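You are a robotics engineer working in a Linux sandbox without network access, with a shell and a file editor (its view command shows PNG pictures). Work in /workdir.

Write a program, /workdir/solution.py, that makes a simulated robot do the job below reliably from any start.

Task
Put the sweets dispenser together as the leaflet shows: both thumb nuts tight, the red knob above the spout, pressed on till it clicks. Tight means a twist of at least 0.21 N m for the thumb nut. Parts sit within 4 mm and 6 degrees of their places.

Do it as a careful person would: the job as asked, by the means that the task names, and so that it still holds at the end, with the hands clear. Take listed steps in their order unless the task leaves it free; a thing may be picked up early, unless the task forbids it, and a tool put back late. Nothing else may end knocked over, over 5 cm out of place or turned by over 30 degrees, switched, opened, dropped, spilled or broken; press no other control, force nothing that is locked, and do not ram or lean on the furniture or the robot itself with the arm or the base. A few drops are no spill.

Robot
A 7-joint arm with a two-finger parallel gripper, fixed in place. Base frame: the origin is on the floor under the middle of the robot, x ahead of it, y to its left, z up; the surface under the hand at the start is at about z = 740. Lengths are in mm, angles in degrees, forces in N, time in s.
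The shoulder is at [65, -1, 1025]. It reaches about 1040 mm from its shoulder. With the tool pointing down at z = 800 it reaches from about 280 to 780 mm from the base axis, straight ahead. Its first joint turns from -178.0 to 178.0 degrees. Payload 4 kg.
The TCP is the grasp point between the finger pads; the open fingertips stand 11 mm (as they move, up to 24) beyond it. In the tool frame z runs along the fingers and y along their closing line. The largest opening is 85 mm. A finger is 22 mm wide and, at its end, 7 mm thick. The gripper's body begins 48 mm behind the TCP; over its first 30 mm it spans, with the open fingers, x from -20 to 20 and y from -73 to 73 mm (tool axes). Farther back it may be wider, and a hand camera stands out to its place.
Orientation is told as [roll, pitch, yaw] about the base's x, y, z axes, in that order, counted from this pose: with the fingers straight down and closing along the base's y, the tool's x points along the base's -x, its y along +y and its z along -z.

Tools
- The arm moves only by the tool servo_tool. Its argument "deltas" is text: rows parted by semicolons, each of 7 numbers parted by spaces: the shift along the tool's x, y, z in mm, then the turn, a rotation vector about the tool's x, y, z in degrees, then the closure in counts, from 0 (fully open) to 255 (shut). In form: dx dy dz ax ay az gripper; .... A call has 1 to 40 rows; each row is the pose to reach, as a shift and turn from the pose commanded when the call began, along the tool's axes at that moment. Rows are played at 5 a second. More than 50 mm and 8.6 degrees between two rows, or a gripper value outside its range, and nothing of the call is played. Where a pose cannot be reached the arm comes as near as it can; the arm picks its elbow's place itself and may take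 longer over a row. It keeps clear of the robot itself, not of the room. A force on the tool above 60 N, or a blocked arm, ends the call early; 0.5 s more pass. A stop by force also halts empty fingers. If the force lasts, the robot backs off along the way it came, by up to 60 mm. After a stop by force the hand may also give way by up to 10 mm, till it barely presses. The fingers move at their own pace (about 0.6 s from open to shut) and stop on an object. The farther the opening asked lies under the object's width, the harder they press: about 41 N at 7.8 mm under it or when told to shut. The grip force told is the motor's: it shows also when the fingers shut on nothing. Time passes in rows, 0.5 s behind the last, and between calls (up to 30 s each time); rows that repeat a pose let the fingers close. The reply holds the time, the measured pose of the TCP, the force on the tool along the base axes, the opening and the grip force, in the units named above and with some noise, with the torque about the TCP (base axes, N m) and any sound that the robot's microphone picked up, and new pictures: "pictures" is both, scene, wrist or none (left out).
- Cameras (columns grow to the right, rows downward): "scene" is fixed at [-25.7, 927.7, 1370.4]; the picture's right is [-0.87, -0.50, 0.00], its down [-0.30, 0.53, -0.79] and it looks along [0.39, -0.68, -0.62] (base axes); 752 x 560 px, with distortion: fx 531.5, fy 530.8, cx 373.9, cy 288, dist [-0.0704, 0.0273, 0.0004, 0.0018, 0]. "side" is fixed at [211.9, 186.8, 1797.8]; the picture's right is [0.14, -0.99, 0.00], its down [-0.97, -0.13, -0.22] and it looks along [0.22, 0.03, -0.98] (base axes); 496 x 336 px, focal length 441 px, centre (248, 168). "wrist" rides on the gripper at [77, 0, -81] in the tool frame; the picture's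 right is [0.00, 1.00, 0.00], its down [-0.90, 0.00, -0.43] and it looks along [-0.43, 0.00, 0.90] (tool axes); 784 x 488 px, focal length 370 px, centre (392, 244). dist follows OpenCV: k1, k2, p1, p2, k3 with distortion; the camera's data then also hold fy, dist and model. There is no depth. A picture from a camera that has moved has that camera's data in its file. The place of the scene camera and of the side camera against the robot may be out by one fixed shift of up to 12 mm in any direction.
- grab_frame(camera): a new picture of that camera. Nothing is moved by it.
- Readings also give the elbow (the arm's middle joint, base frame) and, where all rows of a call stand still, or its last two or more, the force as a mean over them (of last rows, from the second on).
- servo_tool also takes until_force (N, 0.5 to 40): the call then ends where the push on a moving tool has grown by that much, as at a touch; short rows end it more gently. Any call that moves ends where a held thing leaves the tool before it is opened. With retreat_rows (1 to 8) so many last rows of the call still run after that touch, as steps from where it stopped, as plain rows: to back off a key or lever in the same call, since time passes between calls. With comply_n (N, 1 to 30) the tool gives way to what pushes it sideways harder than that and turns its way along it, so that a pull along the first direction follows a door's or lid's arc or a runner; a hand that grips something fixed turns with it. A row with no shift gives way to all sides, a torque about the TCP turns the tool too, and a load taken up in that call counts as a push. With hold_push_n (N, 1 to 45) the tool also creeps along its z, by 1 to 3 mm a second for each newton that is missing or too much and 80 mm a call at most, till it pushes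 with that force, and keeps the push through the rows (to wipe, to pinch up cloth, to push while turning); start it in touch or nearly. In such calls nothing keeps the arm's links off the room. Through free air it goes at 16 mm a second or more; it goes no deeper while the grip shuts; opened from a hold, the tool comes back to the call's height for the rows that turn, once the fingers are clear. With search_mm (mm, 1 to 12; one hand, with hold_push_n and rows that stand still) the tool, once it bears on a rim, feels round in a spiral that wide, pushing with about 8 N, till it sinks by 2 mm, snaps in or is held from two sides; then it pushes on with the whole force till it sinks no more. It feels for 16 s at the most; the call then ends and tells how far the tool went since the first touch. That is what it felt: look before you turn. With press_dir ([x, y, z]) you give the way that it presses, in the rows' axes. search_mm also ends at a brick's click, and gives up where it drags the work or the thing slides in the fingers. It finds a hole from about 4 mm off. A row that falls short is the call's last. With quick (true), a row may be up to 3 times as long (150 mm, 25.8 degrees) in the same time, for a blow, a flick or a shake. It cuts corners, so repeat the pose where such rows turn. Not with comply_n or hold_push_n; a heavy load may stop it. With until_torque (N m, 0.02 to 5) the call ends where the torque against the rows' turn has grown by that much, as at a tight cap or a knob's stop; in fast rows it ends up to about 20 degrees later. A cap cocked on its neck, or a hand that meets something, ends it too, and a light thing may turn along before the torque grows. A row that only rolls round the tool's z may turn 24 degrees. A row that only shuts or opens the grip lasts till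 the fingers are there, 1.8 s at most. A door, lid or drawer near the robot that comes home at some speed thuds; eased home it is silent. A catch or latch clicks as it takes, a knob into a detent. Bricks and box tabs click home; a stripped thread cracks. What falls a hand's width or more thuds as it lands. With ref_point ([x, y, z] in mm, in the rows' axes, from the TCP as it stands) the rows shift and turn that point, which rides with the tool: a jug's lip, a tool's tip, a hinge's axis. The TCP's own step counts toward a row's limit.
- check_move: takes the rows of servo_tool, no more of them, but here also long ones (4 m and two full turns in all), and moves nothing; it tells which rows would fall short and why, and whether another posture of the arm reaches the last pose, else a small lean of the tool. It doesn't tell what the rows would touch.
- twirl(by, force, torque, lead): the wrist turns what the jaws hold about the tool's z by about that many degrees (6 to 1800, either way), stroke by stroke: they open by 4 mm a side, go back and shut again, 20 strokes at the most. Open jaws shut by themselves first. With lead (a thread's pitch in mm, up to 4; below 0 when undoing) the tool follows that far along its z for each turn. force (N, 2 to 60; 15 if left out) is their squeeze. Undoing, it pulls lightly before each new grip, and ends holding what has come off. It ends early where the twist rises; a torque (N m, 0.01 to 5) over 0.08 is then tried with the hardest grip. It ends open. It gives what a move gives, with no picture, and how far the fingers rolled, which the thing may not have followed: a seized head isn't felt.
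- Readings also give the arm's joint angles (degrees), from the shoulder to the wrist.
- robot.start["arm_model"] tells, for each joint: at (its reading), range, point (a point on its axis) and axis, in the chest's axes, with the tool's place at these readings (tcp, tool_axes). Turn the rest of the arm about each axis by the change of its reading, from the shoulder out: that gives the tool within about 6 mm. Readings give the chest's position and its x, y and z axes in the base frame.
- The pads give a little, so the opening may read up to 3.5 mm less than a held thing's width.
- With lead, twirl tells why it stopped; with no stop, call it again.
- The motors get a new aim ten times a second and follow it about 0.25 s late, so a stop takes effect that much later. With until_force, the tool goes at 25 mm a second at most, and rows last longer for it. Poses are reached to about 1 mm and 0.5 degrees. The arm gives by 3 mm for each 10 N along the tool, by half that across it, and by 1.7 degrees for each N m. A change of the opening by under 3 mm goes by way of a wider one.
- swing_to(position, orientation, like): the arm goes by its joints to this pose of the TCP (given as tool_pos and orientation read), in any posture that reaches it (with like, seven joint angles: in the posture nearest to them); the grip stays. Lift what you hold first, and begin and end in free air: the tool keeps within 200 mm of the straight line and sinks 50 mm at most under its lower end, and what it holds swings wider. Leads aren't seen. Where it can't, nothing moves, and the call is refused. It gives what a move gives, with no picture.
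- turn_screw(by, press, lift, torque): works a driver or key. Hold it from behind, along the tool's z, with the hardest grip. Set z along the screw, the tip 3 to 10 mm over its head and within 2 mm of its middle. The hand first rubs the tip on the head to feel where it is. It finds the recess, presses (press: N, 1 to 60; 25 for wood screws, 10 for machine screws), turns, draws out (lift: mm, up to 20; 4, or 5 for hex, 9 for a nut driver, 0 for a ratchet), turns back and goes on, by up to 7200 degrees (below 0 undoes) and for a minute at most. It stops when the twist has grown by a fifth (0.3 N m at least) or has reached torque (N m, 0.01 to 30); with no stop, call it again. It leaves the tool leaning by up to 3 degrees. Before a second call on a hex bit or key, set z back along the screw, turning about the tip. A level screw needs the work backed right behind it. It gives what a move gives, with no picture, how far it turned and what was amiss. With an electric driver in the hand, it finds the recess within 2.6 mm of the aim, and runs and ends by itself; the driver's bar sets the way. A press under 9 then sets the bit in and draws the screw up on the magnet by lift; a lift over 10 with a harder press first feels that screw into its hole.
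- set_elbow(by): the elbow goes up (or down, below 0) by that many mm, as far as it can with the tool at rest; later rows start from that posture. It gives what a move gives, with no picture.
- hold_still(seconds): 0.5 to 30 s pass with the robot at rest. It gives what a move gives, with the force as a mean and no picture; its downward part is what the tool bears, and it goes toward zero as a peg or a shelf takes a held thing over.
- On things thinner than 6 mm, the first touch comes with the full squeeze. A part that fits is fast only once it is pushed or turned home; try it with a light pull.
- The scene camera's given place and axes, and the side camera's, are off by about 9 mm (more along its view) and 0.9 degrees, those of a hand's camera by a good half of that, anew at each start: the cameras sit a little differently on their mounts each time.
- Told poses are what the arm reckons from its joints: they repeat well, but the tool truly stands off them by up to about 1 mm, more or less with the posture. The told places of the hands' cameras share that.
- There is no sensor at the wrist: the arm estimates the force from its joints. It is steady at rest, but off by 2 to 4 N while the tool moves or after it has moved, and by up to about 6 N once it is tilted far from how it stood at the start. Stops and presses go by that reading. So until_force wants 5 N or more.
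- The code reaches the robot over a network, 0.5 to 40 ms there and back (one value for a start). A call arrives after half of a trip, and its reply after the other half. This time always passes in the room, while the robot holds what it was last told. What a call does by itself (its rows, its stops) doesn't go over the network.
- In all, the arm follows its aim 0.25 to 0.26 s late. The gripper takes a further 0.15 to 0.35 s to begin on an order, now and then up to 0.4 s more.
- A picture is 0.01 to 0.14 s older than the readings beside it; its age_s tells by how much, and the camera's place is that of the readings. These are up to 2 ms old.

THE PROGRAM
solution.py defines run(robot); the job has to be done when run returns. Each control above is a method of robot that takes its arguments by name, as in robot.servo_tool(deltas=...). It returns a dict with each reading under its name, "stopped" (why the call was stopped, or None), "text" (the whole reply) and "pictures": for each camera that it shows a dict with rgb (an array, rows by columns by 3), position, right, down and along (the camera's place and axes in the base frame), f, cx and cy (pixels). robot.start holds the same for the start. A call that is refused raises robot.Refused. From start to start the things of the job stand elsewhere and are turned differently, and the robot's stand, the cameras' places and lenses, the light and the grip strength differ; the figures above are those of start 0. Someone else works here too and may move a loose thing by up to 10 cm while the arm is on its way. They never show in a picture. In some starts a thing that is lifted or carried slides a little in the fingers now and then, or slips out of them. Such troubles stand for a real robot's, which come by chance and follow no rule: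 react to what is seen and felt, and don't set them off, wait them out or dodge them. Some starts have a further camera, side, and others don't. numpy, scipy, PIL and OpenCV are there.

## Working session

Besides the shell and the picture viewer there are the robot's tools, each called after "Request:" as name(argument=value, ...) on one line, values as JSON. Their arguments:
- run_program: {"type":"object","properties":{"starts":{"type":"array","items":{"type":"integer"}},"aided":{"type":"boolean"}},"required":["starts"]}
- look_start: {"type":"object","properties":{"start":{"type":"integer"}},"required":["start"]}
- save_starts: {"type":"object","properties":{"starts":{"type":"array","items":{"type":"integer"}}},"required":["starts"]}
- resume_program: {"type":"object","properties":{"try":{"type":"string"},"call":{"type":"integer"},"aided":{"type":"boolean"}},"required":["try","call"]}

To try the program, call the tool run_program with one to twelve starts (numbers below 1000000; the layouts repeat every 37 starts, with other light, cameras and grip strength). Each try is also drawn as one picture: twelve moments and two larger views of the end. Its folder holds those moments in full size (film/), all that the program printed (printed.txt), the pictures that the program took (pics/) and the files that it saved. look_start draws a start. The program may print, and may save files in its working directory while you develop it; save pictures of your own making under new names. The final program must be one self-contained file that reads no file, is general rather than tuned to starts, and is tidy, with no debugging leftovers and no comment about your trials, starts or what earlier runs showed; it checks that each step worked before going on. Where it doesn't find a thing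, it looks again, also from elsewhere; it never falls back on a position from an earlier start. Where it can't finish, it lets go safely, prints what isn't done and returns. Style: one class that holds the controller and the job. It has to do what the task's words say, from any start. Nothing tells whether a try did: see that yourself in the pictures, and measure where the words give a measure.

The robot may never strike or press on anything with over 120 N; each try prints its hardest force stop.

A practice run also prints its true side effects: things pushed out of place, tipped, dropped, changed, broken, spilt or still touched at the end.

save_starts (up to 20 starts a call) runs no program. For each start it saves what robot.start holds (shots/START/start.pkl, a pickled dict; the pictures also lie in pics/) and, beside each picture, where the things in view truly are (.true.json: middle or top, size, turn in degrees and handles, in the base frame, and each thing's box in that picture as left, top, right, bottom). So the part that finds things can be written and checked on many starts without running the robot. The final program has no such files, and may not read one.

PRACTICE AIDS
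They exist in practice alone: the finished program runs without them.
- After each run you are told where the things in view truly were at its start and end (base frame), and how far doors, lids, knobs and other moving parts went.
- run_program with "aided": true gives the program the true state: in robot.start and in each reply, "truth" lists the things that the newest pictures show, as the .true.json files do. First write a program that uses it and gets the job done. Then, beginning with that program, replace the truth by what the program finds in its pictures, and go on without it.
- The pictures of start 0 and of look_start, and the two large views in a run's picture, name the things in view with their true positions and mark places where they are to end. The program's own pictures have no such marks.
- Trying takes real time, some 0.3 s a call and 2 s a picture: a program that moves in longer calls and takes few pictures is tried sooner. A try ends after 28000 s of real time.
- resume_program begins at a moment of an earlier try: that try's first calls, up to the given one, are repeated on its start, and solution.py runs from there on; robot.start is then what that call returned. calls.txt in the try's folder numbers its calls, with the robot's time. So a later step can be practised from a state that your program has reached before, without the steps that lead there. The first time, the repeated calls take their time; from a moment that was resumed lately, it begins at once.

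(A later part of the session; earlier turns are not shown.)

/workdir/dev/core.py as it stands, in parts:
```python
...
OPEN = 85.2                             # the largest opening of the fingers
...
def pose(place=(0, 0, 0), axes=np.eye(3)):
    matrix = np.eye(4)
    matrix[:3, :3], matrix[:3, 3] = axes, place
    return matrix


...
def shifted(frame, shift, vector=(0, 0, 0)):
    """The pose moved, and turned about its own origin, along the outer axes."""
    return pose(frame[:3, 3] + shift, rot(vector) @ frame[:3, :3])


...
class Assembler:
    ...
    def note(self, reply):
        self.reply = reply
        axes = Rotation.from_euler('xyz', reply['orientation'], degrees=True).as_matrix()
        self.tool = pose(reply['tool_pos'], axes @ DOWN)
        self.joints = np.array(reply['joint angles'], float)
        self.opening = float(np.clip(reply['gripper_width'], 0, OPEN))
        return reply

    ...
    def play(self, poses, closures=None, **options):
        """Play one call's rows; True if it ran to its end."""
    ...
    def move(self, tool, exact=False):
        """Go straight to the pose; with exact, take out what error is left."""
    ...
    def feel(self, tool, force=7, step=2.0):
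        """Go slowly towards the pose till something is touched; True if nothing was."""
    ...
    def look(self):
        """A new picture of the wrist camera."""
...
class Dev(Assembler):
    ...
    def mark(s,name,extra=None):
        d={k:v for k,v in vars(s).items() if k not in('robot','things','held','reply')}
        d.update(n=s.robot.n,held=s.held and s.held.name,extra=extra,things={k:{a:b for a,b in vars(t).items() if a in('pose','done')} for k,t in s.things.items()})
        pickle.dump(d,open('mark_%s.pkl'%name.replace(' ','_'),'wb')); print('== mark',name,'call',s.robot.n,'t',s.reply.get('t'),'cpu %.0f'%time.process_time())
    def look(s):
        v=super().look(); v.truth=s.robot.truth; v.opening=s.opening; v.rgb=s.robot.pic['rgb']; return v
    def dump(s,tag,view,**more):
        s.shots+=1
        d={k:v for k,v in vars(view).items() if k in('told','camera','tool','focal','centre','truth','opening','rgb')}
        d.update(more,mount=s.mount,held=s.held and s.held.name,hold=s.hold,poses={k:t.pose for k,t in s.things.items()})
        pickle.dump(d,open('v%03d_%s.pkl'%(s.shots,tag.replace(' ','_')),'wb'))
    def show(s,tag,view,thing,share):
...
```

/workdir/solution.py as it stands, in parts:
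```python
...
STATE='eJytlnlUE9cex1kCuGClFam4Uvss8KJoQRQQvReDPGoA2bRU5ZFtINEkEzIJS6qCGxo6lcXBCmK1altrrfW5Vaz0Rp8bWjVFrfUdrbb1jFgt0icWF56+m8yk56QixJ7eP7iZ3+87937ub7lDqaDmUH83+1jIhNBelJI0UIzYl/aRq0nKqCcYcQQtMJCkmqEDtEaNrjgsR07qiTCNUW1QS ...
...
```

```bash
cd /workdir; cat dev/src/p4.py dev/src/p5.py dev/harness.py dev/build.py dev/m7.py dev/ld.py dev/js.py dev/lay.py
```

```text
    # ------------------------------------------------------------ seeing

    def look(self):
        """A new picture of the wrist camera."""
        picture = self.robot.grab_frame(camera='wrist')['pictures']['wrist']
        axes = Rotation.from_matrix(np.c_[picture['right'], picture['down'], picture['along']])
        told = pose(picture['position'], axes.as_matrix())
        image = picture['rgb'].astype(np.float32)
        image = cv2.GaussianBlur(image * (130 / np.median(image.mean(2))), (0, 0), 0.7)
        return Record(told=told, camera=told @ self.mount, image=image, tool=self.tool, hand=self.hand(),
                      focal=np.array([picture['f'], picture.get('fy', picture['f'])]),
                      centre=np.array([picture['cx'], picture['cy']]) - 0.5)

    def screens(self, view, thing):
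        """What may hide a thing in a view."""
        near = [(t.shape, t.pose) for t in self.placed(thing) if t.name != 'leaflet']
        if self.held and self.held is not thing:
            near.append((self.held.shape, view.tool @ self.hold))
        return [(view.hand, view.tool)] + near

    def fit(self, thing, frame, views, spread, reaches=(6, 4, 3, 2, 2), pivot=None, axes=np.eye(3)):
        """Fit the thing's edges to the views, from a pose that is off by about spread.

        spread holds shifts and turns about the pivot, along the axes; six more values let the
        camera's mount be fitted too.  Gives the pose and the share of edges found.
        """
        model, spread = thing.shape, np.maximum(spread, 1e-3)
        done, pivot = np.zeros(len(spread)), frame[:3, 3] if pivot is None else pivot
        for reach in reaches:
            rows, offsets, weights = [], [], []
            for view in views:
                view.camera = view.told @ self.mount
                index = visible(view, model, frame, self.screens(view, thing))
                if len(index) < 8:
                    continue
                points = apply(frame, model.points[index])
                offset, weight, change = match(view, points, model.along[index] @ frame[:3, :3].T, reach)
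                rows.append(np.hstack([np.c_[change @ a, np.radians(np.cross(points - p, change)) @ a]
                                       for p, a in ((pivot, axes),
                                                    (view.camera[:3, 3], -view.told[:3, :3]))]))
                offsets.append(offset)
                weights.append(weight)
            if not rows:
                return frame, 0.0
            rows, offsets, weights = np.vstack(rows), np.hstack(offsets), np.hstack(weights)
            step = robust_step(rows[:, :len(spread)], offsets, weights, reach / 4, spread, done)
            done += step
            frame = pose(pivot + axes @ step[:3], rot(axes @ step[3:6])) @ pose(-pivot) @ frame
            pivot = pivot + axes @ step[:3]
            if len(step) > 6:
                self.mount = shifted(self.mount, step[6:9], step[9:])
        return frame, float(np.mean((weights > 0.2) & (np.abs(offsets) < 1.2)))

    def viewpoint(self, target, distance, yaw, tilt):
        """The tool pose from which the camera sees the target; it looks straight down at tilt 25."""
        axes = rot(yaw * Z) @ rot(tilt * Y) @ DOWN
        return pose(target - axes @ (CAMERA + distance * SIGHT), axes)

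    def calibrate(self):
        """Fit the stand and the camera's mount together, from views all round the stand."""
        stand, views = self.things['stand'], []
        target = apply(stand.pose, [0, -35, 50])
        for spin, tilt in ((-130, 0), (-90, 20), (-45, -5), (0, 10), (45, 25), (90, -10), (130, 10)):
            tools = [self.viewpoint(target, distance, bearing(target) + 180 + spin, tilt + more)
                     for more in (0, 10, -10) for distance in (290, 340)]
            tool = next((t for t in tools if self.posture(t)[0] < 90 and self.room_at(t) > 35), None)
            if tool is not None:
                self.travel(tool)
                views.append(self.look())
        spread = [8, 8, 1.5, 0.1, 0.1, 3, 6, 6, 10, 0.7, 0.7, 0.7]
        stand.pose, share = self.fit(stand, stand.pose, views, spread, (14, 10, 8, 6, 4, 3, 3, 2, 2))
        return share

    # ------------------------------------------------------------ handling

    def turns(self, thing):
        return [turn(angle * Z) for angle in range(0, 360, thing.period)]

    def price(self, tool, way, length, opening, thing):
        """What it costs to have the tool at the pose, having come that far along the way."""
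        cost = max(self.posture(shifted(tool, -back * way))[0] for back in (0, length))
        if cost == math.inf:
            return cost
        gap = min(room(self.hand(opening), shifted(tool, -back * way), t.shape, t.pose)
                  for back in (0, length / 2, length) for t in self.placed(thing))
        gap = min(gap, apply(tool, self.hand(opening).rim)[:, 2].min() - TABLE + 3)
        return cost + 8 * max(0, 6 - gap) if gap > self.tight else math.inf

    tight = -12

    def plan(self, thing, goals):
        """The cheapest grip that takes the thing from where it is to one of the goals."""
        best = Record(cost=math.inf)
        for grip in sorted(thing.grips, key=lambda g: g.cost):
            if grip.cost >= best.cost:
                break
            takes = [thing.pose @ spin for spin in self.turns(thing)]
            take_costs = [self.price(t @ grip.tool, (t @ grip.tool)[:3, 2], 60, grip.opening, thing)
                          for t in takes]
            if grip.cost + min(take_costs) >= best.cost:
                continue
            put_costs = [self.price(g @ grip.tool, -g[:3, 2], thing.way_in + 25, grip.width + 8, thing)
                         for g in goals]
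            cost = grip.cost + min(take_costs) + min(put_costs)
            if cost < best.cost:
                best = Record(cost=cost, grip=grip, start=takes[np.argmin(take_costs)],
                              goal=goals[np.argmin(put_costs)])
        return best

    def pick(self, thing, plan):
        grip, thing.pose = plan.grip, plan.start
        tool = thing.pose @ grip.tool
        self.fingers(grip.opening)
        backs = [tool @ pose(-back * Z) for back in (110, 85, 60)]
        self.travel(next(t for t in backs if self.posture(t)[0] < math.inf), [tool])
        self.move(self.tool)
        view = self.look()
        lean = 4 if thing.name == 'ticket' else 0
        thing.pose, share = self.fit(thing, thing.pose, [view], [5, 5, 0, lean, lean, 5 * (thing.period > 30)], (10, 8, 6, 4, 3, 2, 2))
        self.show('pick', view, thing, share)
        if share < .55:
            raise LookupError('not there')
        tool = thing.pose @ grip.tool
        self.move(tool @ pose(-35 * Z), exact=True)
        if not self.feel(tool, 8, 5):
            print('touched', self.reply['stopped'])
        self.move(tool, exact=True)
        self.fingers(0)
        print('width', self.opening, self.reply['finger_force'])
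        self.least = max(0.7, grip.width - 5)
        if not self.least < self.opening < grip.width + 5:
            raise LookupError('missed')
        self.held, self.hold = thing, inv(self.tool) @ thing.pose
        self.move(self.within_reach(shifted(self.tool, 40 * Z), 725))
        self.inspect()

    def inspect(self, view=None):
        thing, view = self.held, view or self.look()
        frame, share = self.fit(thing, view.tool @ self.hold, [view], [3, 1, 3, 1, 3, 1.5], (10, 8, 6, 4, 3, 2, 2),
                                apply(view.tool, (fingertip(self.opening) - 10) * Z), view.tool[:3, :3])
        old, self.hold = self.hold, inv(view.tool) @ frame
        print('hold change', (self.hold[:3, 3] - old[:3, 3]).round(2), rotvec(self.hold[:3, :3] @ old[:3, :3].T).round(2))
        self.show('held', view, thing, share)

    def put(self, thing, goal):
        way, stand = -goal[:3, 2], self.things['stand']
        over = shifted(goal, -(thing.way_in + 14) * way)
        self.travel(shifted(over, -15 * way) @ inv(self.hold), [goal @ inv(self.hold)])
        self.move(over @ inv(self.hold), exact=True)
        view = self.look()
        self.inspect(view)
        seen, share = self.fit(stand, stand.pose, [view], [1, 1, 0.5, 0, 0, 0.3], (4, 3, 2, 2))
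        print('stand', (inv(stand.pose) @ seen)[:3, 3].round(2), rotvec((inv(stand.pose) @ seen)[:3, :3]).round(2), share)
        goal = seen @ inv(stand.pose) @ goal
        self.move(shifted(goal, -(thing.way_in + 4) * way) @ inv(self.hold), exact=True)
        self.mark('hover ' + thing.name, goal)
        self.feel(shifted(goal, 4 * way) @ inv(self.hold), 7, 1.5)
        print('seat', (inv(goal) @ self.tool @ self.hold)[:3, 3].round(2), self.reply['stopped'], self.reply['force'])
        return goal

    def release(self, width):
        thing, self.held = self.held, None
        thing.pose = self.tool @ self.hold
        self.fingers(width + 10)
        self.move(self.within_reach(self.tool @ pose(-50 * Z), 725))

    def install(self, name):
        thing = self.things[name]
        seat = self.things['stand'].pose @ thing.seat
        plan = self.plan(thing, [seat @ spin for spin in self.turns(thing)])
        print(name, 'plan', plan.cost, rotvec(plan.grip.tool[:3, :3] @ DOWN).round())
        self.pick(thing, plan)
        self.put(thing, plan.goal)
        self.release(plan.grip.width)
        thing.done = True


# ======================================================= dev harness
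import pickle, time, base64, zlib
NAMES={'catch dish':'dish','wheel housing':'housing','paddle wheel':'wheel','sweets hopper':'hopper','hopper baffle':'baffle','hopper lid':'lid','sweets ticket':'ticket','dispenser knob':'knob','dispenser stand':'stand','ticket rest':'rest','leaflet':'leaflet','thumb nut':'nut'}
def true_pose(t):
    n=NAMES[t['name']]; R=rot(t['yaw']*Z); p=np.array(t['centre'],float); p[2]=TABLE
    if n=='stand': p+=R@[0,44,0]
    if n=='wheel': p+=R@[0,9.8,18.7]
    if n=='ticket': p[2]+=5
    return n,pose(p,R)
def draw(view,items,scale=1):
    im=np.clip(view.image,0,255).astype(np.uint8)
    if scale!=1: im=cv2.resize(im,None,fx=scale,fy=scale,interpolation=cv2.INTER_CUBIC)
    for (model,frame,screens),col in zip(items,[(255,0,255)]+[(0,255,255)]*20):
        for u in (project(view,apply(frame,model.points[visible(view,model,frame,screens)]))+.5)*scale-.5:
            cv2.circle(im,tuple(np.round(u*16).astype(int)),10,col,-1,cv2.LINE_AA,4)
    return im
class Proxy:
    def __init__(s,r): s.r=r; s.n=0; s.start=r.start; s.Refused=r.Refused; s.truth=r.start.get('truth'); s.pic=None
    def __getattr__(s,k):
        f=getattr(s.r,k)
        def g(**a):
            s.n+=1; r=f(**a)
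            if r.get('pictures'): s.truth=r.get('truth'); s.pic=r['pictures'].get('wrist')
            if r.get('stopped') and 'as much as was asked' not in r['stopped']: print('   [%d %s stopped: %s]'%(s.n,k,r['stopped'][:200]))
            if 'out of reach' in r['text']: print('   [%d out of reach]'%s.n)
            if 'would fall short' in r: print('   [%d check: %s]'%(s.n,r['would fall short'][:160]))
            if k=='swing_to': print('   [%d swing]'%s.n)
            for key in r:
                if 'sound' in key or 'heard' in key: print('   [%d %s: %s]'%(s.n,key,r[key]))
            return r
        return g
class Dev(Assembler):
    def __init__(s,robot,state=None):
        s.shots=0
        if state is None: super().__init__(Proxy(robot))
        else:
            d=pickle.loads(zlib.decompress(base64.b64decode(state))); s.robot=Proxy(robot); s.robot.n=d.pop('n')
            s.things=catalogue(); held=d.pop('held')
            for k,v in d.pop('things').items(): vars(s.things[k]).update(v)
            vars(s).update(d); s.held=held and s.things[held]
            if 'tool_pos' in robot.start: s.note(robot.start)
    def mark(s,name,extra=None):
        d={k:v for k,v in vars(s).items() if k not in('robot','things','held','reply')}
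        d.update(n=s.robot.n,held=s.held and s.held.name,extra=extra,things={k:{a:b for a,b in vars(t).items() if a in('pose','done')} for k,t in s.things.items()})
        pickle.dump(d,open('mark_%s.pkl'%name.replace(' ','_'),'wb')); print('== mark',name,'call',s.robot.n,'t',s.reply.get('t'),'cpu %.0f'%time.process_time())
    def look(s):
        v=super().look(); v.truth=s.robot.truth; v.opening=s.opening; v.rgb=s.robot.pic['rgb']; return v
    def dump(s,tag,view,**more):
        s.shots+=1
        d={k:v for k,v in vars(view).items() if k in('told','camera','tool','focal','centre','truth','opening','rgb')}
        d.update(more,mount=s.mount,held=s.held and s.held.name,hold=s.hold,poses={k:t.pose for k,t in s.things.items()})
        pickle.dump(d,open('v%03d_%s.pkl'%(s.shots,tag.replace(' ','_')),'wb'))
    def show(s,tag,view,thing,share):
        frame=view.tool@s.hold if thing is s.held else thing.pose
        s.dump(tag+'_'+thing.name,view,frame=frame,name=thing.name)
        items=[(thing.shape,frame,s.screens(view,thing))]+[(t.shape,t.pose,s.screens(view,t)) for t in s.placed(thing) if t.name=='stand']
        cv2.imwrite('v%03d_%s_%s.jpg'%(s.shots,tag,thing.name.replace(' ','_')),draw(view,items)[::-1,::-1,::-1])
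        err=''
        for t in view.truth or []:
            n,P=true_pose(t)
            if n in thing.name:
                c=apply(frame,(thing.shape.rim.min(0)+thing.shape.rim.max(0))/2)
                if norm(c-t['centre'])<30: err=' err %s yaw %.1f tilt %s'%((c-t['centre']).round(1),wrap(bearing(frame[:3,0])-t['yaw'],thing.period),t['tilt'])
        print('  v%03d %s %s share %.2f%s'%(s.shots,tag,thing.name,share,err))
    def from_truth(s,truth):
        for t in truth:
            n,P=true_pose(t)
            if n=='nut': n='left nut' if s.things['left nut'].pose is None or apart(s.things['left nut'].pose,P)[0]<5 else 'right nut'
            s.things[n].pose=P
    def refind(s,thing):
        s.fingers(80); s.move(s.within_reach(shifted(s.tool,60*Z),720))
        p=thing.pose[:3,3]*[1,1,0]+TABLE*Z; old=thing.pose; thing.pose=None
        s.travel(s.within_reach(s.viewpoint(p,480,bearing(p)+180,25),710))
        T=[t for t in s.look().truth if NAMES[t['name']] in thing.name]
        t=min(T,key=lambda t:norm(np.array(t['centre'])[:2]-p[:2])+3*abs(t['centre'][2]-750)); print('  refound',t)
        thing.pose=true_pose(t)[1]
    def retry(s,name,job):
        for k in range(4):
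            try: return job()
            except LookupError as e:
                print('  !!',e,'t',s.reply['t']); s.refind(s.things[name])
        raise RuntimeError('gave up')
import sys,glob,pickle,zlib,base64
# build.py [main.py [mark.pkl]]
src=''.join(open(f).read() for f in sorted(glob.glob('/workdir/dev/src/p*.py')))
open('/workdir/dev/core.py','w').write(src+open('/workdir/dev/harness.py').read())
if len(sys.argv)>1 and sys.argv[1]=='final': open('/workdir/solution.py','w').write(src)
elif len(sys.argv)>1:
    st='None'
    if len(sys.argv)>2:
        raw=open(sys.argv[2],'rb').read(); st=repr(base64.b64encode(zlib.compress(raw)).decode()); print('resume call',pickle.loads(raw)['n'])
    open('/workdir/solution.py','w').write(src+open('/workdir/dev/harness.py').read()+'\nSTATE='+st+'\n'+open(sys.argv[1]).read())
def run(robot):
    a=Dev(robot,STATE); st=a.things['stand']; th=a.things['left nut']
    seat=st.pose@th.seat
    th.grips=[g for g in th.grips if g.cost==0][:1]
    def job():
        a.tight=-50
        plan=a.plan(th,[seat]); a.pick(th,plan); a.put(th,plan.goal)
    a.retry('left nut',job)
    a.mark('nut on'); a.held=None
    def rep(tag,look=True):
        r=a.reply; T=[t for t in a.look().truth if t['name']=='thumb nut' and t['centre'][2]>800] if look else []
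        print(tag,r['t'],(inv(st.pose)@a.tool)[:3,3].round(1),r['orientation'],r['gripper_width'],r['force'],r['ft_torque'][2],r.get('fingers rolled'),r.get('strokes'),[(t['centre'],t['yaw'],t['tilt']) for t in T])
    rep('start'); base=pose(a.tool[:3,3],(seat@th.grips[0].tool)[:3,:3])
    a.note(a.robot.twirl(by=30,force=15,torque=.3,lead=1)); rep('30')
    for i in range(60):
        t=shifted(base,-min(3.5,i/6)*Z,30*Z); a.play(between(a.tool,t,40,8)+[t])
        a.note(a.robot.twirl(by=60,force=15,torque=.3,lead=1))
        if i%6==0 or a.reply['stopped']: rep(i)
        if a.reply['stopped']: break
    a.show('nut',a.look(),th,0)
from core import *
import glob,os
class R: 
    start=pickle.load(open('/workdir/shots/0/start.pkl','rb')); Refused=Exception
A=Dev(R())
def loadv(f):
    d=pickle.load(open(f,'rb')); v=Record(**d); im=d['rgb'].astype(np.float32)
    v.image=cv2.GaussianBlur(im*(130/np.median(im.mean(2))),(0,0),.7); v.hand=hand_shape(round(d['opening'])); v.file=os.path.basename(f)
    return v
def setup(v):
    A.mount=v.mount; A.held=v.held and A.things[v.held]; A.hold=v.hold; A.tool=v.tool; A.opening=v.opening
    for k,p in v.poses.items(): A.things[k].pose=p
def sheet(ims,out='/workdir/dev/m.png',cols=2):
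    h=max(i.shape[0] for i in ims); w=max(i.shape[1] for i in ims)
    ims=[np.pad(i,((0,h-i.shape[0]),(0,w-i.shape[1]),(0,0))) for i in ims]
    while len(ims)%cols: ims.append(ims[0]*0)
    cv2.imwrite(out,np.vstack([np.hstack(ims[i:i+cols]) for i in range(0,len(ims),cols)])[...,::-1])
def label(im,t):
    im=np.ascontiguousarray(im); cv2.putText(im,t,(4,16),0,.55,(255,255,0),1,cv2.LINE_AA); return im
# js.py cols scale files...  : sheet of jpgs
import sys,cv2,numpy as np,os
cols=int(sys.argv[1]); sc=float(sys.argv[2]); ims=[]
for f in sys.argv[3:]:
    im=cv2.imread(f); im=cv2.resize(im,None,fx=sc,fy=sc,interpolation=cv2.INTER_AREA); cv2.putText(im,os.path.basename(f)[:-4],(4,16),0,.5,(0,255,255),1,cv2.LINE_AA); ims.append(im)
h=max(i.shape[0] for i in ims); w=max(i.shape[1] for i in ims)
ims=[np.pad(i,((0,h-i.shape[0]),(0,w-i.shape[1]),(0,0))) for i in ims]
while len(ims)%cols: ims.append(ims[0]*0)
cv2.imwrite('/workdir/dev/m.png',np.vstack([np.hstack(ims[i:i+cols]) for i in range(0,len(ims),cols)]))
import pickle,json,glob,numpy as np,cv2,os
def truth(s):
    T={}
    for f in glob.glob(f'/workdir/shots/{s}/pics/*.true.json'):
        for t in json.load(open(f))['things']:
            T[(t['name'],tuple(t['centre']))]=t
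    return [T[k] for k in sorted(T)]
if __name__=='__main__':
  for s in range(37):
    T=truth(s)
    g=lambda n:[(t['centre'],t['yaw'],t['size']) for t in T if t['name']==n]
    print(s,len(T),g('dispenser stand'),g('leaflet'), 'maxr',max((round(np.hypot(*t['centre'][:2])),t['name']) for t in T if t['name']!='leaflet'),'minr',min((round(np.hypot(*t['centre'][:2])),t['name']) for t in T))
  S={}
  for s in range(37):
    for t in truth(s): S.setdefault(t['name'],set()).add((tuple(t['size']),t['tilt'],tuple(t['foot_top_z'])))
  for k in S: print(k,S[k])
```

View /workdir/start0/pics/000_scene.png

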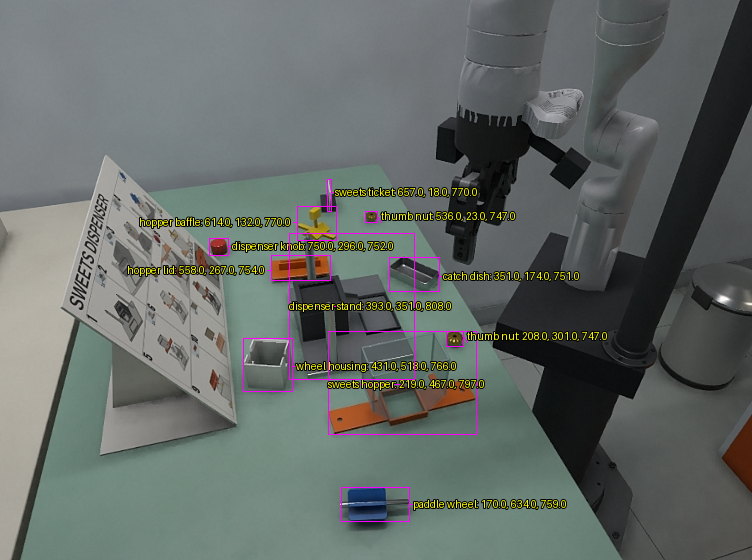

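```bash
cd /workdir; ls -ld --time-style=full-iso runs/* | awk '{print $7,$9}' | tail -32; tail -5 runs/022_start0/calls.txt | cut -c1-200; ls runs/022_start0 | head -30
```

```text
17:16:59.734630721 runs/002_start1
17:21:50.570642988 runs/004_start18
17:24:33.366649855 runs/005_start18
17:29:38.941984132 runs/006_start18
17:32:59.304380258 runs/007_start22
17:40:44.107303085 runs/008_start17
17:46:06.695316691 runs/009_start0
17:53:54.699336431 runs/010_start0
18:07:35.727371060 runs/011_start0
18:10:47.631379154 runs/012_start0
18:13:51.227386898 runs/013_start0
18:18:30.991398698 runs/014_start0
18:20:49.603404544 runs/015_start0
18:21:56.335407359 runs/016_start0
18:23:45.831411977 runs/017_start0
18:25:28.427416305 runs/018_start0
18:28:13.627423273 runs/019_start0
18:34:30.747439179 runs/020_start0
18:34:17.723438630 runs/020_start111
18:34:11.191438354 runs/020_start148
18:34:51.563440057 runs/020_start185
18:34:34.119439321 runs/020_start37
18:34:55.831440237 runs/020_start74
18:37:49.851447577 runs/021_start0
18:53:23.035486937 runs/022_start0
317 743.6 s servo_tool
318 749.6 s twirl
319 752.0 s servo_tool
320 758.0 s twirl
321 758.1 s grab_frame
calls.txt
film
film.png
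mark_hover_left_nut.pkl
mark_nut_on.pkl
pics
printed.txt
solution.py
v013_pick_left_nut.jpg
v013_pick_left_nut.pkl
v014_held_left_nut.jpg
v014_held_left_nut.pkl
v015_held_left_nut.jpg
v015_held_left_nut.pkl
v016_nut_left_nut.jpg
v016_nut_left_nut.pkl
```

```bash
cd /workdir; cat > dev/m8.py <<'E'
def run(robot):
    a=Dev(robot,STATE); st=a.things['stand']; th=a.things['left nut']
    seat=st.pose@th.seat; a.held=None
    g=[g for g in th.grips if g.cost==0][0]
    def rep(tag,look=True):
        r=a.reply; T=[t for t in a.look().truth if t['name']=='thumb nut' and t['centre'][2]>800] if look else []
        print(tag,r['t'],(inv(st.pose)@a.tool)[:3,3].round(1),r['orientation'],r['gripper_width'],r['force'],r['ft_torque'][2],[(t['centre'],t['yaw'],t['tilt']) for t in T])
    rep('start'); base=pose(a.tool[:3,3],(seat@g.tool)[:3,:3])
    shut,wide=round(255*(1-23/OPEN)),round(255*(1-34/OPEN))
    a.closure=wide
    a.play([a.tool]); a.move(shifted(base,0*Z,32*Z)); rep('ready')
    z=0
    for i in range(10):
        P,C=[],[]
        for k in range(4):
            P.append(shifted(base,-z*Z,32*Z)); C.append(shut)
            for ang in (10.7,-10.7,-32):
                z=min(z+0.06,5); P.append(shifted(base,-z*Z,ang*Z)); C.append(shut)
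            P.append(P[-1]); C.append(wide)
            for ang in (-10.7,10.7,32):
                P.append(shifted(base,-z*Z,ang*Z)); C.append(wide)
        a.play(P,C,until_torque=0.15); rep(i)
        if a.reply['stopped']: print(a.reply['text']); break
    a.show('nut',a.look(),th,0)
E
python3 dev/build.py dev/m8.py runs/022_start0/mark_nut_on.pkl
```

```text
resume call 187
```

Request:
resume_program(try="022_start0", call=187, aided=true)

```text
start 0: the program ran to its end; ended at 256 s after 7 calls; force stops 0; side effects: w disp nut0 on the floor; picture: runs/023_start0/film.png
truly, at the start (base frame, mm): catch dish middle [351.0, 174.0, 751.0], turned -8.0 degrees; wheel housing middle [431.0, 518.0, 766.0], turned -65.0 degrees; paddle wheel middle [170.0, 634.0, 759.0], turned -57.0 degrees; sweets hopper middle [219.0, 467.0, 797.0], turned -133.0 degrees; hopper baffle middle [614.0, 132.0, 770.0], turned -2.0 degrees; hopper lid middle [558.0, 267.0, 754.0], turned -140.0 degrees; sweets ticket middle [657.0, 18.0, 770.0], turned -52.0 degrees; thumb nut middle [208.0, 301.0, 747.0], turned 92.0 degrees; thumb nut middle [536.0, 23.0, 747.0], turned 78.0 degrees; dispenser knob middle [750.0, 296.0, 752.0], turned -120.0 degrees; dispenser stand middle [393.0, 351.0, 808.0], turned -45.0 degrees
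truly, at the end (base frame, mm): catch dish middle [354.0, 312.0, 761.0], turned 135.0 degrees; wheel housing middle [424.0, 382.0, 836.0], turned -45.0 degrees; paddle wheel middle [402.0, 554.0, 759.0], turned -75.0 degrees; sweets hopper middle [424.0, 381.0, 921.0], turned -45.0 degrees; hopper baffle middle [614.0, 132.0, 770.0], turned -2.0 degrees; hopper lid middle [558.0, 267.0, 754.0], turned -140.0 degrees; sweets ticket middle [657.0, 18.0, 770.0], turned -52.0 degrees; thumb nut middle [-19.0, 582.0, 754.0], turned -128.0 degrees; thumb nut middle [536.0, 23.0, 747.0], turned 78.0 degrees; dispenser knob middle [750.0, 296.0, 752.0], turned -120.0 degrees; dispenser stand middle [393.0, 351.0, 808.0], turned -45.0 degrees; leaflet middle [628.0, 546.0, 873.0], turned -44.0 degrees
start 248.8 [-98.3   0.8 163.7] [-0.5, 0.4, -45.6] 27.2 [1.7, 0.3, 1.8] 0.01 [([353.0, 452.0, 883.0], 177.0, 0)]
ready 252.3 [-97.5   0.8 163.7] [0.2, 0.3, -12.8] 34.4 [0.2, 1.1, -0.1] 0.05 [([352.0, 453.0, 882.0], 177.0, 9)]
   [192 servo_tool stopped: stopped in row 9: the torque grew by the amount asked; the commanded pose is now the measured one]
   [192 heard: thud]
0 255.8 [-98.8   0.8 164.2] [-0.1, -0.1, -12.6] 22.8 [0.7, 0.3, -0.6] 0.06 []
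t: 255.8
tool_pos: [353.3, 451.1, 904.1]
orientation: [-0.1, -0.1, -12.6]
force: [0.7, 0.3, -0.6]
ft_torque: [-0.01, 0.19, 0.06]
gripper_width: 22.8
finger_force: 0.0
joint angles: [52.0, 38.4, -8.6, 79.0, 6.2, 63.1, 105.8]
elbow: [224.9, 202.0, 1354.8]
joints allow a turn about the tool's z of: [330.0, -100.0]
chest position: [0.1, 0.1, 1024.8]
chest axes: [[1.0, 0.0, 0.0], [0.0, 1.0, 0.0], [0.0, 0.0, 1.0]]
heard: thud
stopped in row 9: the torque grew by the amount asked; the commanded pose is now the measured one
  v016 nut left nut share 0.00
```

```bash
cd /workdir; cut -c1-220 runs/022_start0/printed.txt | head -40; cut -c1-220 runs/021_start0/printed.txt | tail -22
```

```text
  v013 pick left nut share 0.86 err [-0.8 -2.1  0.4] yaw -0.0 tilt 0
width 28.0 41.2
hold change [-0.47 -0.26  0.77] [-0.11  0.69 -0.1 ]
  v014 held left nut share 0.60 err [-2.  -2.5 -0.8] yaw 0.1 tilt 1
   [176 swing]
hold change [-0.27 -0.02  1.43] [-0.12 -0.76 -0.01]
  v015 held left nut share 0.78 err [ 0.3 -3.  -2.6] yaw 0.2 tilt 1
stand [-0.63  0.1   0.47] [-0.   -0.    0.03] 0.8403755868544601
== mark hover left nut call 186 t 246.5 cpu 2
seat [-0.14 -0.35  4.51] stopped in row 8: the force on the tool changed by as much as was asked; the commanded pose now lies on the row's line, as far along as the tool got [1.6, 0.3, 1.7]
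== mark nut on call 187 t 248.8 cpu 2
start 248.8 [-98.2   0.5 163.8] [-0.5, 0.4, -45.6] 28.0 [1.6, 0.3, 1.7] 0.01 None None [([353.0, 452.0, 883.0], 165.0, 1)]
30 253.9 [-98.    0.6 164. ] [-0.7, 0.0, -75.2] 42.0 [0.7, 1.2, -0.1] -0.03 30.0 1 [([355.0, 451.0, 882.0], 137.0, 0)]
0 262.4 [-98.1   1.  164.3] [-0.2, -0.1, -75.3] 41.6 [0.9, 0.7, -1.3] 0.06 60.0 1 [([355.0, 451.0, 882.0], 131.0, 0)]
6 312.9 [-96.8   1.  164.7] [-0.5, -0.2, -75.0] 41.6 [-0.1, -0.2, 0.5] 0.07 60.0 1 [([355.0, 451.0, 882.0], 40.0, 0)]
12 363.2 [-98.4   1.  164.5] [-0.2, 0.1, -74.9] 42.0 [0.6, -1.4, 0.1] -0.11 60.0 1 [([355.0, 451.0, 882.0], -13.0, 0)]
18 413.5 [-98.    0.8 163. ] [-0.2, 0.0, -75.3] 41.6 [1.5, 0.3, -0.1] -0.03 60.0 1 [([355.0, 451.0, 881.0], -67.0, 0)]
24 463.8 [-98.    1.7 161. ] [-0.1, 0.1, -74.9] 41.2 [1.5, 0.1, -0.2] -0.05 60.0 1 [([355.0, 451.0, 881.0], -122.0, 0)]
30 514.1 [-97.    1.2 161.9] [-0.1, 0.2, -75.2] 41.6 [1.4, 1.0, 1.4] 0.08 60.0 1 [([355.0, 451.0, 881.0], -174.0, 0)]
36 564.5 [-98.1   1.5 160.7] [0.0, -0.1, -74.8] 42.0 [0.9, -0.3, 1.1] 0.08 60.0 1 [([355.0, 451.0, 881.0], 133.0, 0)]
42 615.1 [-98.3   1.5 160.7] [-0.4, 0.2, -74.9] 41.6 [0.3, -1.0, 0.5] 0.13 60.0 1 [([355.0, 451.0, 881.0], 85.0, 0)]
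48 665.5 [-98.    1.5 161.1] [0.0, 0.2, -75.2] 41.6 [1.2, 1.3, 0.8] 0.01 60.0 1 [([355.0, 451.0, 881.0], 18.0, 0)]
54 716.1 [-97.9   1.1 161.9] [0.0, 0.1, -75.2] 41.2 [0.4, 0.6, 0.1] 0.24 60.0 1 [([355.0, 451.0, 881.0], -34.0, 0)]
  v016 nut left nut share 0.00
start 249.2 [-97.7   0.8 163.1] [0.4, 1.1, 135.0] 28.0 [1.9, 1.4, 1.8] [-0.16, 0.38, -0.06] None None stopped in row 5: the force on the tool changed by as much as was asked; the commanded pose now lies on the row's line
20 254.7 [-97.7   0.9 163.1] [-0.3, 1.2, 114.9] 42.0 [0.2, 1.1, 0.2] [-0.26, -0.01, 0.08] 20.0 1 None [([355.0, 450.0, 882.0], -35.0, 0)]
pos: [354.1, 450.4, 903.0]
orientation: [-0.3, 1.2, 114.9]
force: [0.2, 1.1, 0.2]
mean force: [0.4, 1.43, 0.82]
ft_torque: [-0.26, -0.01, 0.08]
gripper_width: 42.0
finger_force: 0.1
joint angles: [60.1, 38.1, 4.8, 79.1, -2.0, 63.3, -120.6]
elbow: [194.1, 222.9, 1355.9]
chest position: [0.1, 0.1, 1024.8]
chest axes: [[1.0, 0.0, 0.0], [0.0, 1.0, 0.0], [0.0, 0.0, 1.0]]
fingers rolled: 20.0
strokes: 1
   [191 twirl stopped: the twist at the wrist rose to the torque asked for]
40 267.0 [-99.8   1.2 164.3] [-1.6, 2.6, 86.7] 41.6 [-0.1, 1.6, 0.6] [-0.03, 0.28, 0.14] 21.0 2 the twist at the wrist rose to the torque asked for [([355.0, 450.0, 882.0], -65.0, 0)]
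-40 272.8 [-98.3   1.  164.7] [0.5, 2.6, 126.7] 42.0 [0.5, 0.1, 0.3] [-0.11, 0.1, -0.06] -40.0 1 None [([355.0, 450.0, 882.0], -25.0, 0)]
```

```bash
cd /workdir; python3 dev/js.py 2 0.8 runs/022_start0/v014*.jpg runs/022_start0/v015*.jpg runs/022_start0/v016*.jpg runs/023_start0/v016*.jpg
```

```text
(no output)
```

View /workdir/dev/m.png

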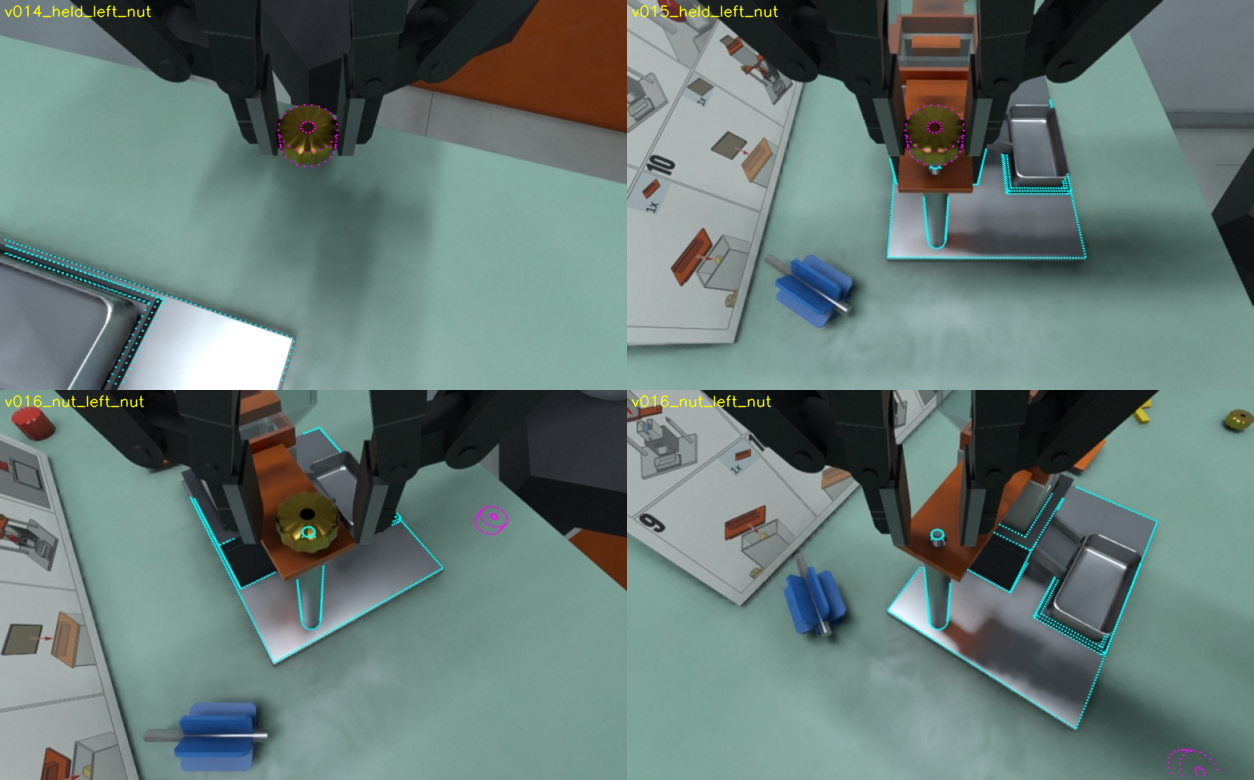

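```bash
cd /workdir; cat > dev/m8.py <<'E'
def run(robot):
    a=Dev(robot,STATE); st=a.things['stand']; th=a.things['left nut']
    seat=st.pose@th.seat; a.held=None
    g=[g for g in th.grips if g.cost==0][0]
    def rep(tag,look=True):
        r=a.reply; T=[t for t in a.look().truth if t['name']=='thumb nut' and t['centre'][2]>800] if look else []
        print(tag,r['t'],(inv(st.pose)@a.tool)[:3,3].round(1),r['orientation'],r['gripper_width'],r['force'],r['ft_torque'][2],[(t['centre'],t['yaw'],t['tilt']) for t in T])
    rep('start'); base=pose(a.tool[:3,3],(seat@g.tool)[:3,:3])
    shut,wide=round(255*(1-23/OPEN)),round(255*(1-34/OPEN))
    a.play([shifted(base,0*Z,-k*Z) for k in (0,8,16,24,32,32)],hold_push_n=6); rep('first')
    base=pose(a.tool[:3,3],base[:3,:3])
    a.closure=wide
    a.play([a.tool]); a.move(shifted(base,0*Z,32*Z)); rep('ready')
    z=0
    for i in range(10):
        P,C=[],[]
        for k in range(4):
            P.append(shifted(base,-z*Z,32*Z)); C.append(shut)
            for ang in (10.7,-10.7,-32):
                z=min(z+0.06,2); P.append(shifted(base,-z*Z,ang*Z)); C.append(shut)
            P.append(P[-1]); C.append(wide)
            for ang in (-10.7,10.7,32):
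                P.append(shifted(base,-z*Z,ang*Z)); C.append(wide)
        a.play(P,C,until_torque=0.2); rep(i)
        if a.reply['stopped']: print(a.reply['text']); break
    a.show('nut',a.look(),th,0)
E
python3 dev/build.py dev/m8.py runs/022_start0/mark_nut_on.pkl
```

```text
resume call 187
```

Request:
resume_program(try="022_start0", call=187, aided=true)

```text
start 0: the program ran to its end; ended at 285 s after 13 calls; force stops 0; side effects: none; picture: runs/024_start0/film.png
truly, at the start (base frame, mm): catch dish middle [351.0, 174.0, 751.0], turned -8.0 degrees; wheel housing middle [431.0, 518.0, 766.0], turned -65.0 degrees; paddle wheel middle [170.0, 634.0, 759.0], turned -57.0 degrees; sweets hopper middle [219.0, 467.0, 797.0], turned -133.0 degrees; hopper baffle middle [614.0, 132.0, 770.0], turned -2.0 degrees; hopper lid middle [558.0, 267.0, 754.0], turned -140.0 degrees; sweets ticket middle [657.0, 18.0, 770.0], turned -52.0 degrees; thumb nut middle [208.0, 301.0, 747.0], turned 92.0 degrees; thumb nut middle [536.0, 23.0, 747.0], turned 78.0 degrees; dispenser knob middle [750.0, 296.0, 752.0], turned -120.0 degrees; dispenser stand middle [393.0, 351.0, 808.0], turned -45.0 degrees
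truly, at the end (base frame, mm): catch dish middle [354.0, 313.0, 761.0], turned 134.0 degrees; wheel housing middle [424.0, 382.0, 836.0], turned -45.0 degrees; paddle wheel middle [402.0, 554.0, 759.0], turned -75.0 degrees; sweets hopper middle [424.0, 381.0, 921.0], turned -45.0 degrees; hopper baffle middle [614.0, 132.0, 770.0], turned -2.0 degrees; hopper lid middle [558.0, 267.0, 754.0], turned -140.0 degrees; sweets ticket middle [657.0, 18.0, 770.0], turned -52.0 degrees; thumb nut middle [355.0, 451.0, 880.0], turned -33.0 degrees; thumb nut middle [536.0, 23.0, 747.0], turned 78.0 degrees; dispenser knob middle [750.0, 296.0, 752.0], turned -120.0 degrees; dispenser stand middle [393.0, 351.0, 808.0], turned -45.0 degrees; leaflet middle [628.0, 546.0, 873.0], turned -44.0 degrees
start 248.8 [-98.3   0.8 163.7] [-0.5, 0.4, -45.6] 27.2 [1.7, 0.3, 1.8] 0.01 [([353.0, 452.0, 883.0], 177.0, 0)]
first 251.1 [-97.8   2.2 163.9] [0.2, 0.1, -77.0] 27.2 [-0.5, 1.6, 4.1] 0.03 [([355.0, 453.0, 883.0], 146.0, 1)]
ready 255.0 [-97.1   2.2 163.6] [0.1, 0.0, -12.8] 34.4 [2.4, -0.2, -1.9] 0.02 [([355.0, 454.0, 882.0], 146.0, 9)]
0 267.7 [-97.4   2.7 163.8] [0.0, -0.1, -13.1] 33.6 [0.3, 0.7, 0.7] 0.12 [([356.0, 451.0, 881.0], -94.0, 0)]
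1 280.6 [-98.1   2.7 161.8] [-0.3, 0.1, -13.1] 33.6 [1.1, -0.2, 0.7] 0.08 [([356.0, 451.0, 881.0], 26.0, 0)]
   [198 servo_tool stopped: stopped in row 8: the torque grew by the amount asked; the commanded pose is now the measured one]
2 284.8 [-97.1   1.6 162.3] [0.0, -0.1, -28.6] 34.4 [1.0, -0.9, -0.4] 0.04 [([355.0, 451.0, 880.0], -33.0, 0)]
t: 284.8
tool_pos: [355.0, 450.5, 902.2]
orientation: [0.0, -0.1, -28.6]
force: [1.0, -0.9, -0.4]
ft_torque: [0.0, 0.22, 0.04]
gripper_width: 34.4
finger_force: 0.0
joint angles: [58.6, 38.0, 3.4, 79.4, -2.2, 62.7, 96.5]
elbow: [199.1, 218.0, 1355.9]
joints allow a turn about the tool's z of: [310.0, -120.0]
chest position: [0.2, -0.0, 1024.8]
chest axes: [[1.0, -0.0001, -0.0001], [0.0001, 1.0, 0.0001], [0.0001, -0.0001, 1.0]]
stopped in row 8: the torque grew by the amount asked; the commanded pose is now the measured one
  v016 nut left nut share 0.00
```

```bash
cd /workdir; cat > dev/m8.py <<'E'
def run(robot):
    a=Dev(robot,STATE); st=a.things['stand']; th=a.things['left nut']
    seat=st.pose@th.seat; a.held=None
    g=[g for g in th.grips if g.cost==0][0]
    def rep(tag,look=True):
        r=a.reply; T=[t for t in a.look().truth if t['name']=='thumb nut' and t['centre'][2]>800] if look else []
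        print(tag,r['t'],(inv(st.pose)@a.tool)[:3,3].round(1),r['orientation'],r['gripper_width'],r['force'],r['ft_torque'][2],[(t['centre'],t['yaw'],t['tilt']) for t in T])
    rep('start'); base=pose(a.tool[:3,3],(seat@g.tool)[:3,:3]); ex=st.pose[:3,0]; ey=st.pose[:3,1]
    for dx,dy in((-1,0),(0,0),(1,0),(2,0),(3,0),(4,0),(5,0),(6,0),(2.5,1),(2.5,2),(2.5,-1),(2.5,-2),(2.5,0)):
        a.move(shifted(a.tool,4*Z))
        t=shifted(base,dx*ex+dy*ey+2*Z); a.move(t,exact=True); a.dump('hover',a.look()) if dx==2 else 0
        a.feel(shifted(t,-8*Z),6,0.6); rep((dx,dy))
    a.dump('on',a.look())
E
python3 dev/build.py dev/m8.py runs/022_start0/mark_nut_on.pkl
```

```text
resume call 187
```

Request:
resume_program(try="022_start0", call=187, aided=true)

```text
start 0: the program ran to its end; ended at 339 s after 94 calls; force stops 0; side effects: w disp nut0 is still touched; picture: runs/025_start0/film.png
truly, at the start (base frame, mm): catch dish middle [351.0, 174.0, 751.0], turned -8.0 degrees; wheel housing middle [431.0, 518.0, 766.0], turned -65.0 degrees; paddle wheel middle [170.0, 634.0, 759.0], turned -57.0 degrees; sweets hopper middle [219.0, 467.0, 797.0], turned -133.0 degrees; hopper baffle middle [614.0, 132.0, 770.0], turned -2.0 degrees; hopper lid middle [558.0, 267.0, 754.0], turned -140.0 degrees; sweets ticket middle [657.0, 18.0, 770.0], turned -52.0 degrees; thumb nut middle [208.0, 301.0, 747.0], turned 92.0 degrees; thumb nut middle [536.0, 23.0, 747.0], turned 78.0 degrees; dispenser knob middle [750.0, 296.0, 752.0], turned -120.0 degrees; dispenser stand middle [393.0, 351.0, 808.0], turned -45.0 degrees
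truly, at the end (base frame, mm): catch dish middle [355.0, 314.0, 761.0], turned 136.0 degrees; wheel housing middle [424.0, 383.0, 836.0], turned -44.0 degrees; paddle wheel middle [402.0, 554.0, 759.0], turned -75.0 degrees; sweets hopper middle [424.0, 383.0, 921.0], turned -44.0 degrees; hopper baffle middle [614.0, 132.0, 770.0], turned -2.0 degrees; hopper lid middle [558.0, 267.0, 754.0], turned -140.0 degrees; sweets ticket middle [657.0, 18.0, 770.0], turned -52.0 degrees; thumb nut middle [354.0, 451.0, 882.0], turned 179.0 degrees; thumb nut middle [536.0, 23.0, 747.0], turned 78.0 degrees; dispenser knob middle [750.0, 296.0, 752.0], turned -120.0 degrees; dispenser stand middle [393.0, 352.0, 808.0], turned -44.0 degrees; leaflet middle [628.0, 546.0, 873.0], turned -44.0 degrees
start 248.8 [-98.3   0.8 163.7] [-0.5, 0.4, -45.6] 27.2 [1.7, 0.3, 1.8] 0.01 [([353.0, 452.0, 883.0], 177.0, 0)]
(-1, 0) 256.8 [-99.3   0.8 163.7] [-0.2, -0.2, -45.1] 27.2 [0.5, 0.3, -0.6] 0.0 [([353.0, 453.0, 883.0], 178.0, 1)]
(0, 0) 264.2 [-98.5   0.5 163.5] [-0.1, 0.2, -45.1] 27.2 [1.6, 0.6, 0.4] 0.05 [([353.0, 452.0, 883.0], 178.0, 1)]
(1, 0) 270.8 [-96.6   0.7 163.1] [0.3, 0.1, -45.1] 27.2 [0.6, 0.6, 1.3] 0.0 [([355.0, 451.0, 882.0], 179.0, 0)]
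(2, 0) 277.4 [-96.7   1.  163. ] [-0.2, -0.1, -45.0] 27.2 [1.1, 0.8, 0.6] 0.08 [([355.0, 451.0, 882.0], 179.0, 0)]
(3, 0) 283.9 [-96.    1.2 162.9] [0.0, 0.3, -45.0] 27.2 [-1.7, 0.2, 0.0] 0.13 [([356.0, 451.0, 882.0], 179.0, 0)]
(4, 0) 290.5 [-95.7   1.3 163.2] [-0.3, 0.5, -45.0] 27.2 [0.3, 2.3, 1.7] 0.07 [([355.0, 451.0, 882.0], 179.0, 0)]
(5, 0) 297.8 [-93.    1.5 164.1] [-0.2, 0.3, -45.2] 27.2 [0.9, 0.2, 1.8] 0.0 [([357.0, 449.0, 883.0], 179.0, 0)]
(6, 0) 304.9 [-92.3   1.3 163.9] [-0.2, 0.1, -44.9] 27.2 [0.4, -0.5, 0.5] -0.02 [([358.0, 448.0, 883.0], 179.0, 0)]
(2.5, 1) 311.3 [-96.    0.9 162.9] [0.2, 0.0, -44.9] 27.2 [0.6, -0.2, 1.2] 0.15 [([355.0, 451.0, 882.0], 179.0, 0)]
(2.5, 2) 318.6 [-96.1   1.1 163.1] [0.1, 0.2, -44.7] 27.2 [-2.7, -1.6, 1.3] -0.05 [([355.0, 451.0, 882.0], 179.0, 0)]
(2.5, -1) 325.1 [-9.620e+01  1.000e-01  1.633e+02] [0.0, 0.2, -45.2] 27.2 [-0.1, 2.0, 0.0] 0.04 [([354.0, 451.0, 882.0], 179.0, 0)]
(2.5, -2) 331.9 [-95.9  -0.8 163.9] [-0.3, 0.2, -45.0] 27.2 [1.5, 0.5, 2.6] 0.03 [([354.0, 450.0, 882.0], 179.0, 3)]
(2.5, 0) 338.7 [-9.630e+01  1.000e-01  1.639e+02] [-0.1, -0.1, -45.4] 27.2 [1.2, -0.1, 1.0] -0.05 [([354.0, 451.0, 882.0], 179.0, 2)]
```

```bash
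cd /workdir; cat > dev/m8.py <<'E'
def run(robot):
    a=Dev(robot,STATE); st=a.things['stand']; th=a.things['left nut']
    seat=st.pose@th.seat; a.held=None
    g=[g for g in th.grips if g.cost==0][0]
    def rep(tag,look=True):
        r=a.reply; v=a.look(); T=[t for t in v.truth if t['name'] in('thumb nut','dispenser stand') and t['centre'][2]>800] if look else []
        a.dump('n',v)
        print(tag,r['t'],(inv(st.pose)@a.tool)[:3,3].round(1),r['orientation'],r['gripper_width'],r['force'],r['ft_torque'][2],r.get('fingers rolled'),[(t['centre'],t['yaw']) for t in T])
    base=pose(a.tool[:3,3],(seat@g.tool)[:3,:3]); ex=st.pose[:3,0]
    a.move(shifted(a.tool,4*Z))
    t=shifted(base,2.2*ex+2*Z,30*Z); a.move(t,exact=True)
    a.feel(shifted(t,-8*Z),6,0.6); rep('on')
    base=pose(a.tool[:3,3],base[:3,:3])
    shut,wide=round(255*(1-24/OPEN)),round(255*(1-34/OPEN))
    z=0
    for i in range(12):
        P,C=[],[]
        for k in range(4):
            P.append(shifted(base,-z*Z,30*Z)); C.append(shut)
            for ang in (10,-10,-30):
                z=min(z+0.06,2); P.append(shifted(base,-z*Z,ang*Z)); C.append(shut)
            P.append(P[-1]); C.append(wide)
            for ang in (-10,10,30):
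                P.append(shifted(base,-z*Z,ang*Z)); C.append(wide)
        a.play(P,C,until_torque=0.3); rep(i)
        if a.reply['stopped'] and a.opening<30: break
        a.closure=wide
        if a.reply['stopped']: a.move(P[-1])
    a.mark('run down')
    for tq in (.3,.3,.5,.8):
        a.closure=wide; a.play([a.tool]); a.move(shifted(base,-z*Z,25*Z))
        a.note(a.robot.twirl(by=50,force=15,torque=tq,lead=1)); rep(tq)
    print(a.reply['text'])
E
python3 dev/build.py dev/m8.py runs/022_start0/mark_nut_on.pkl
```

```text
resume call 187
```

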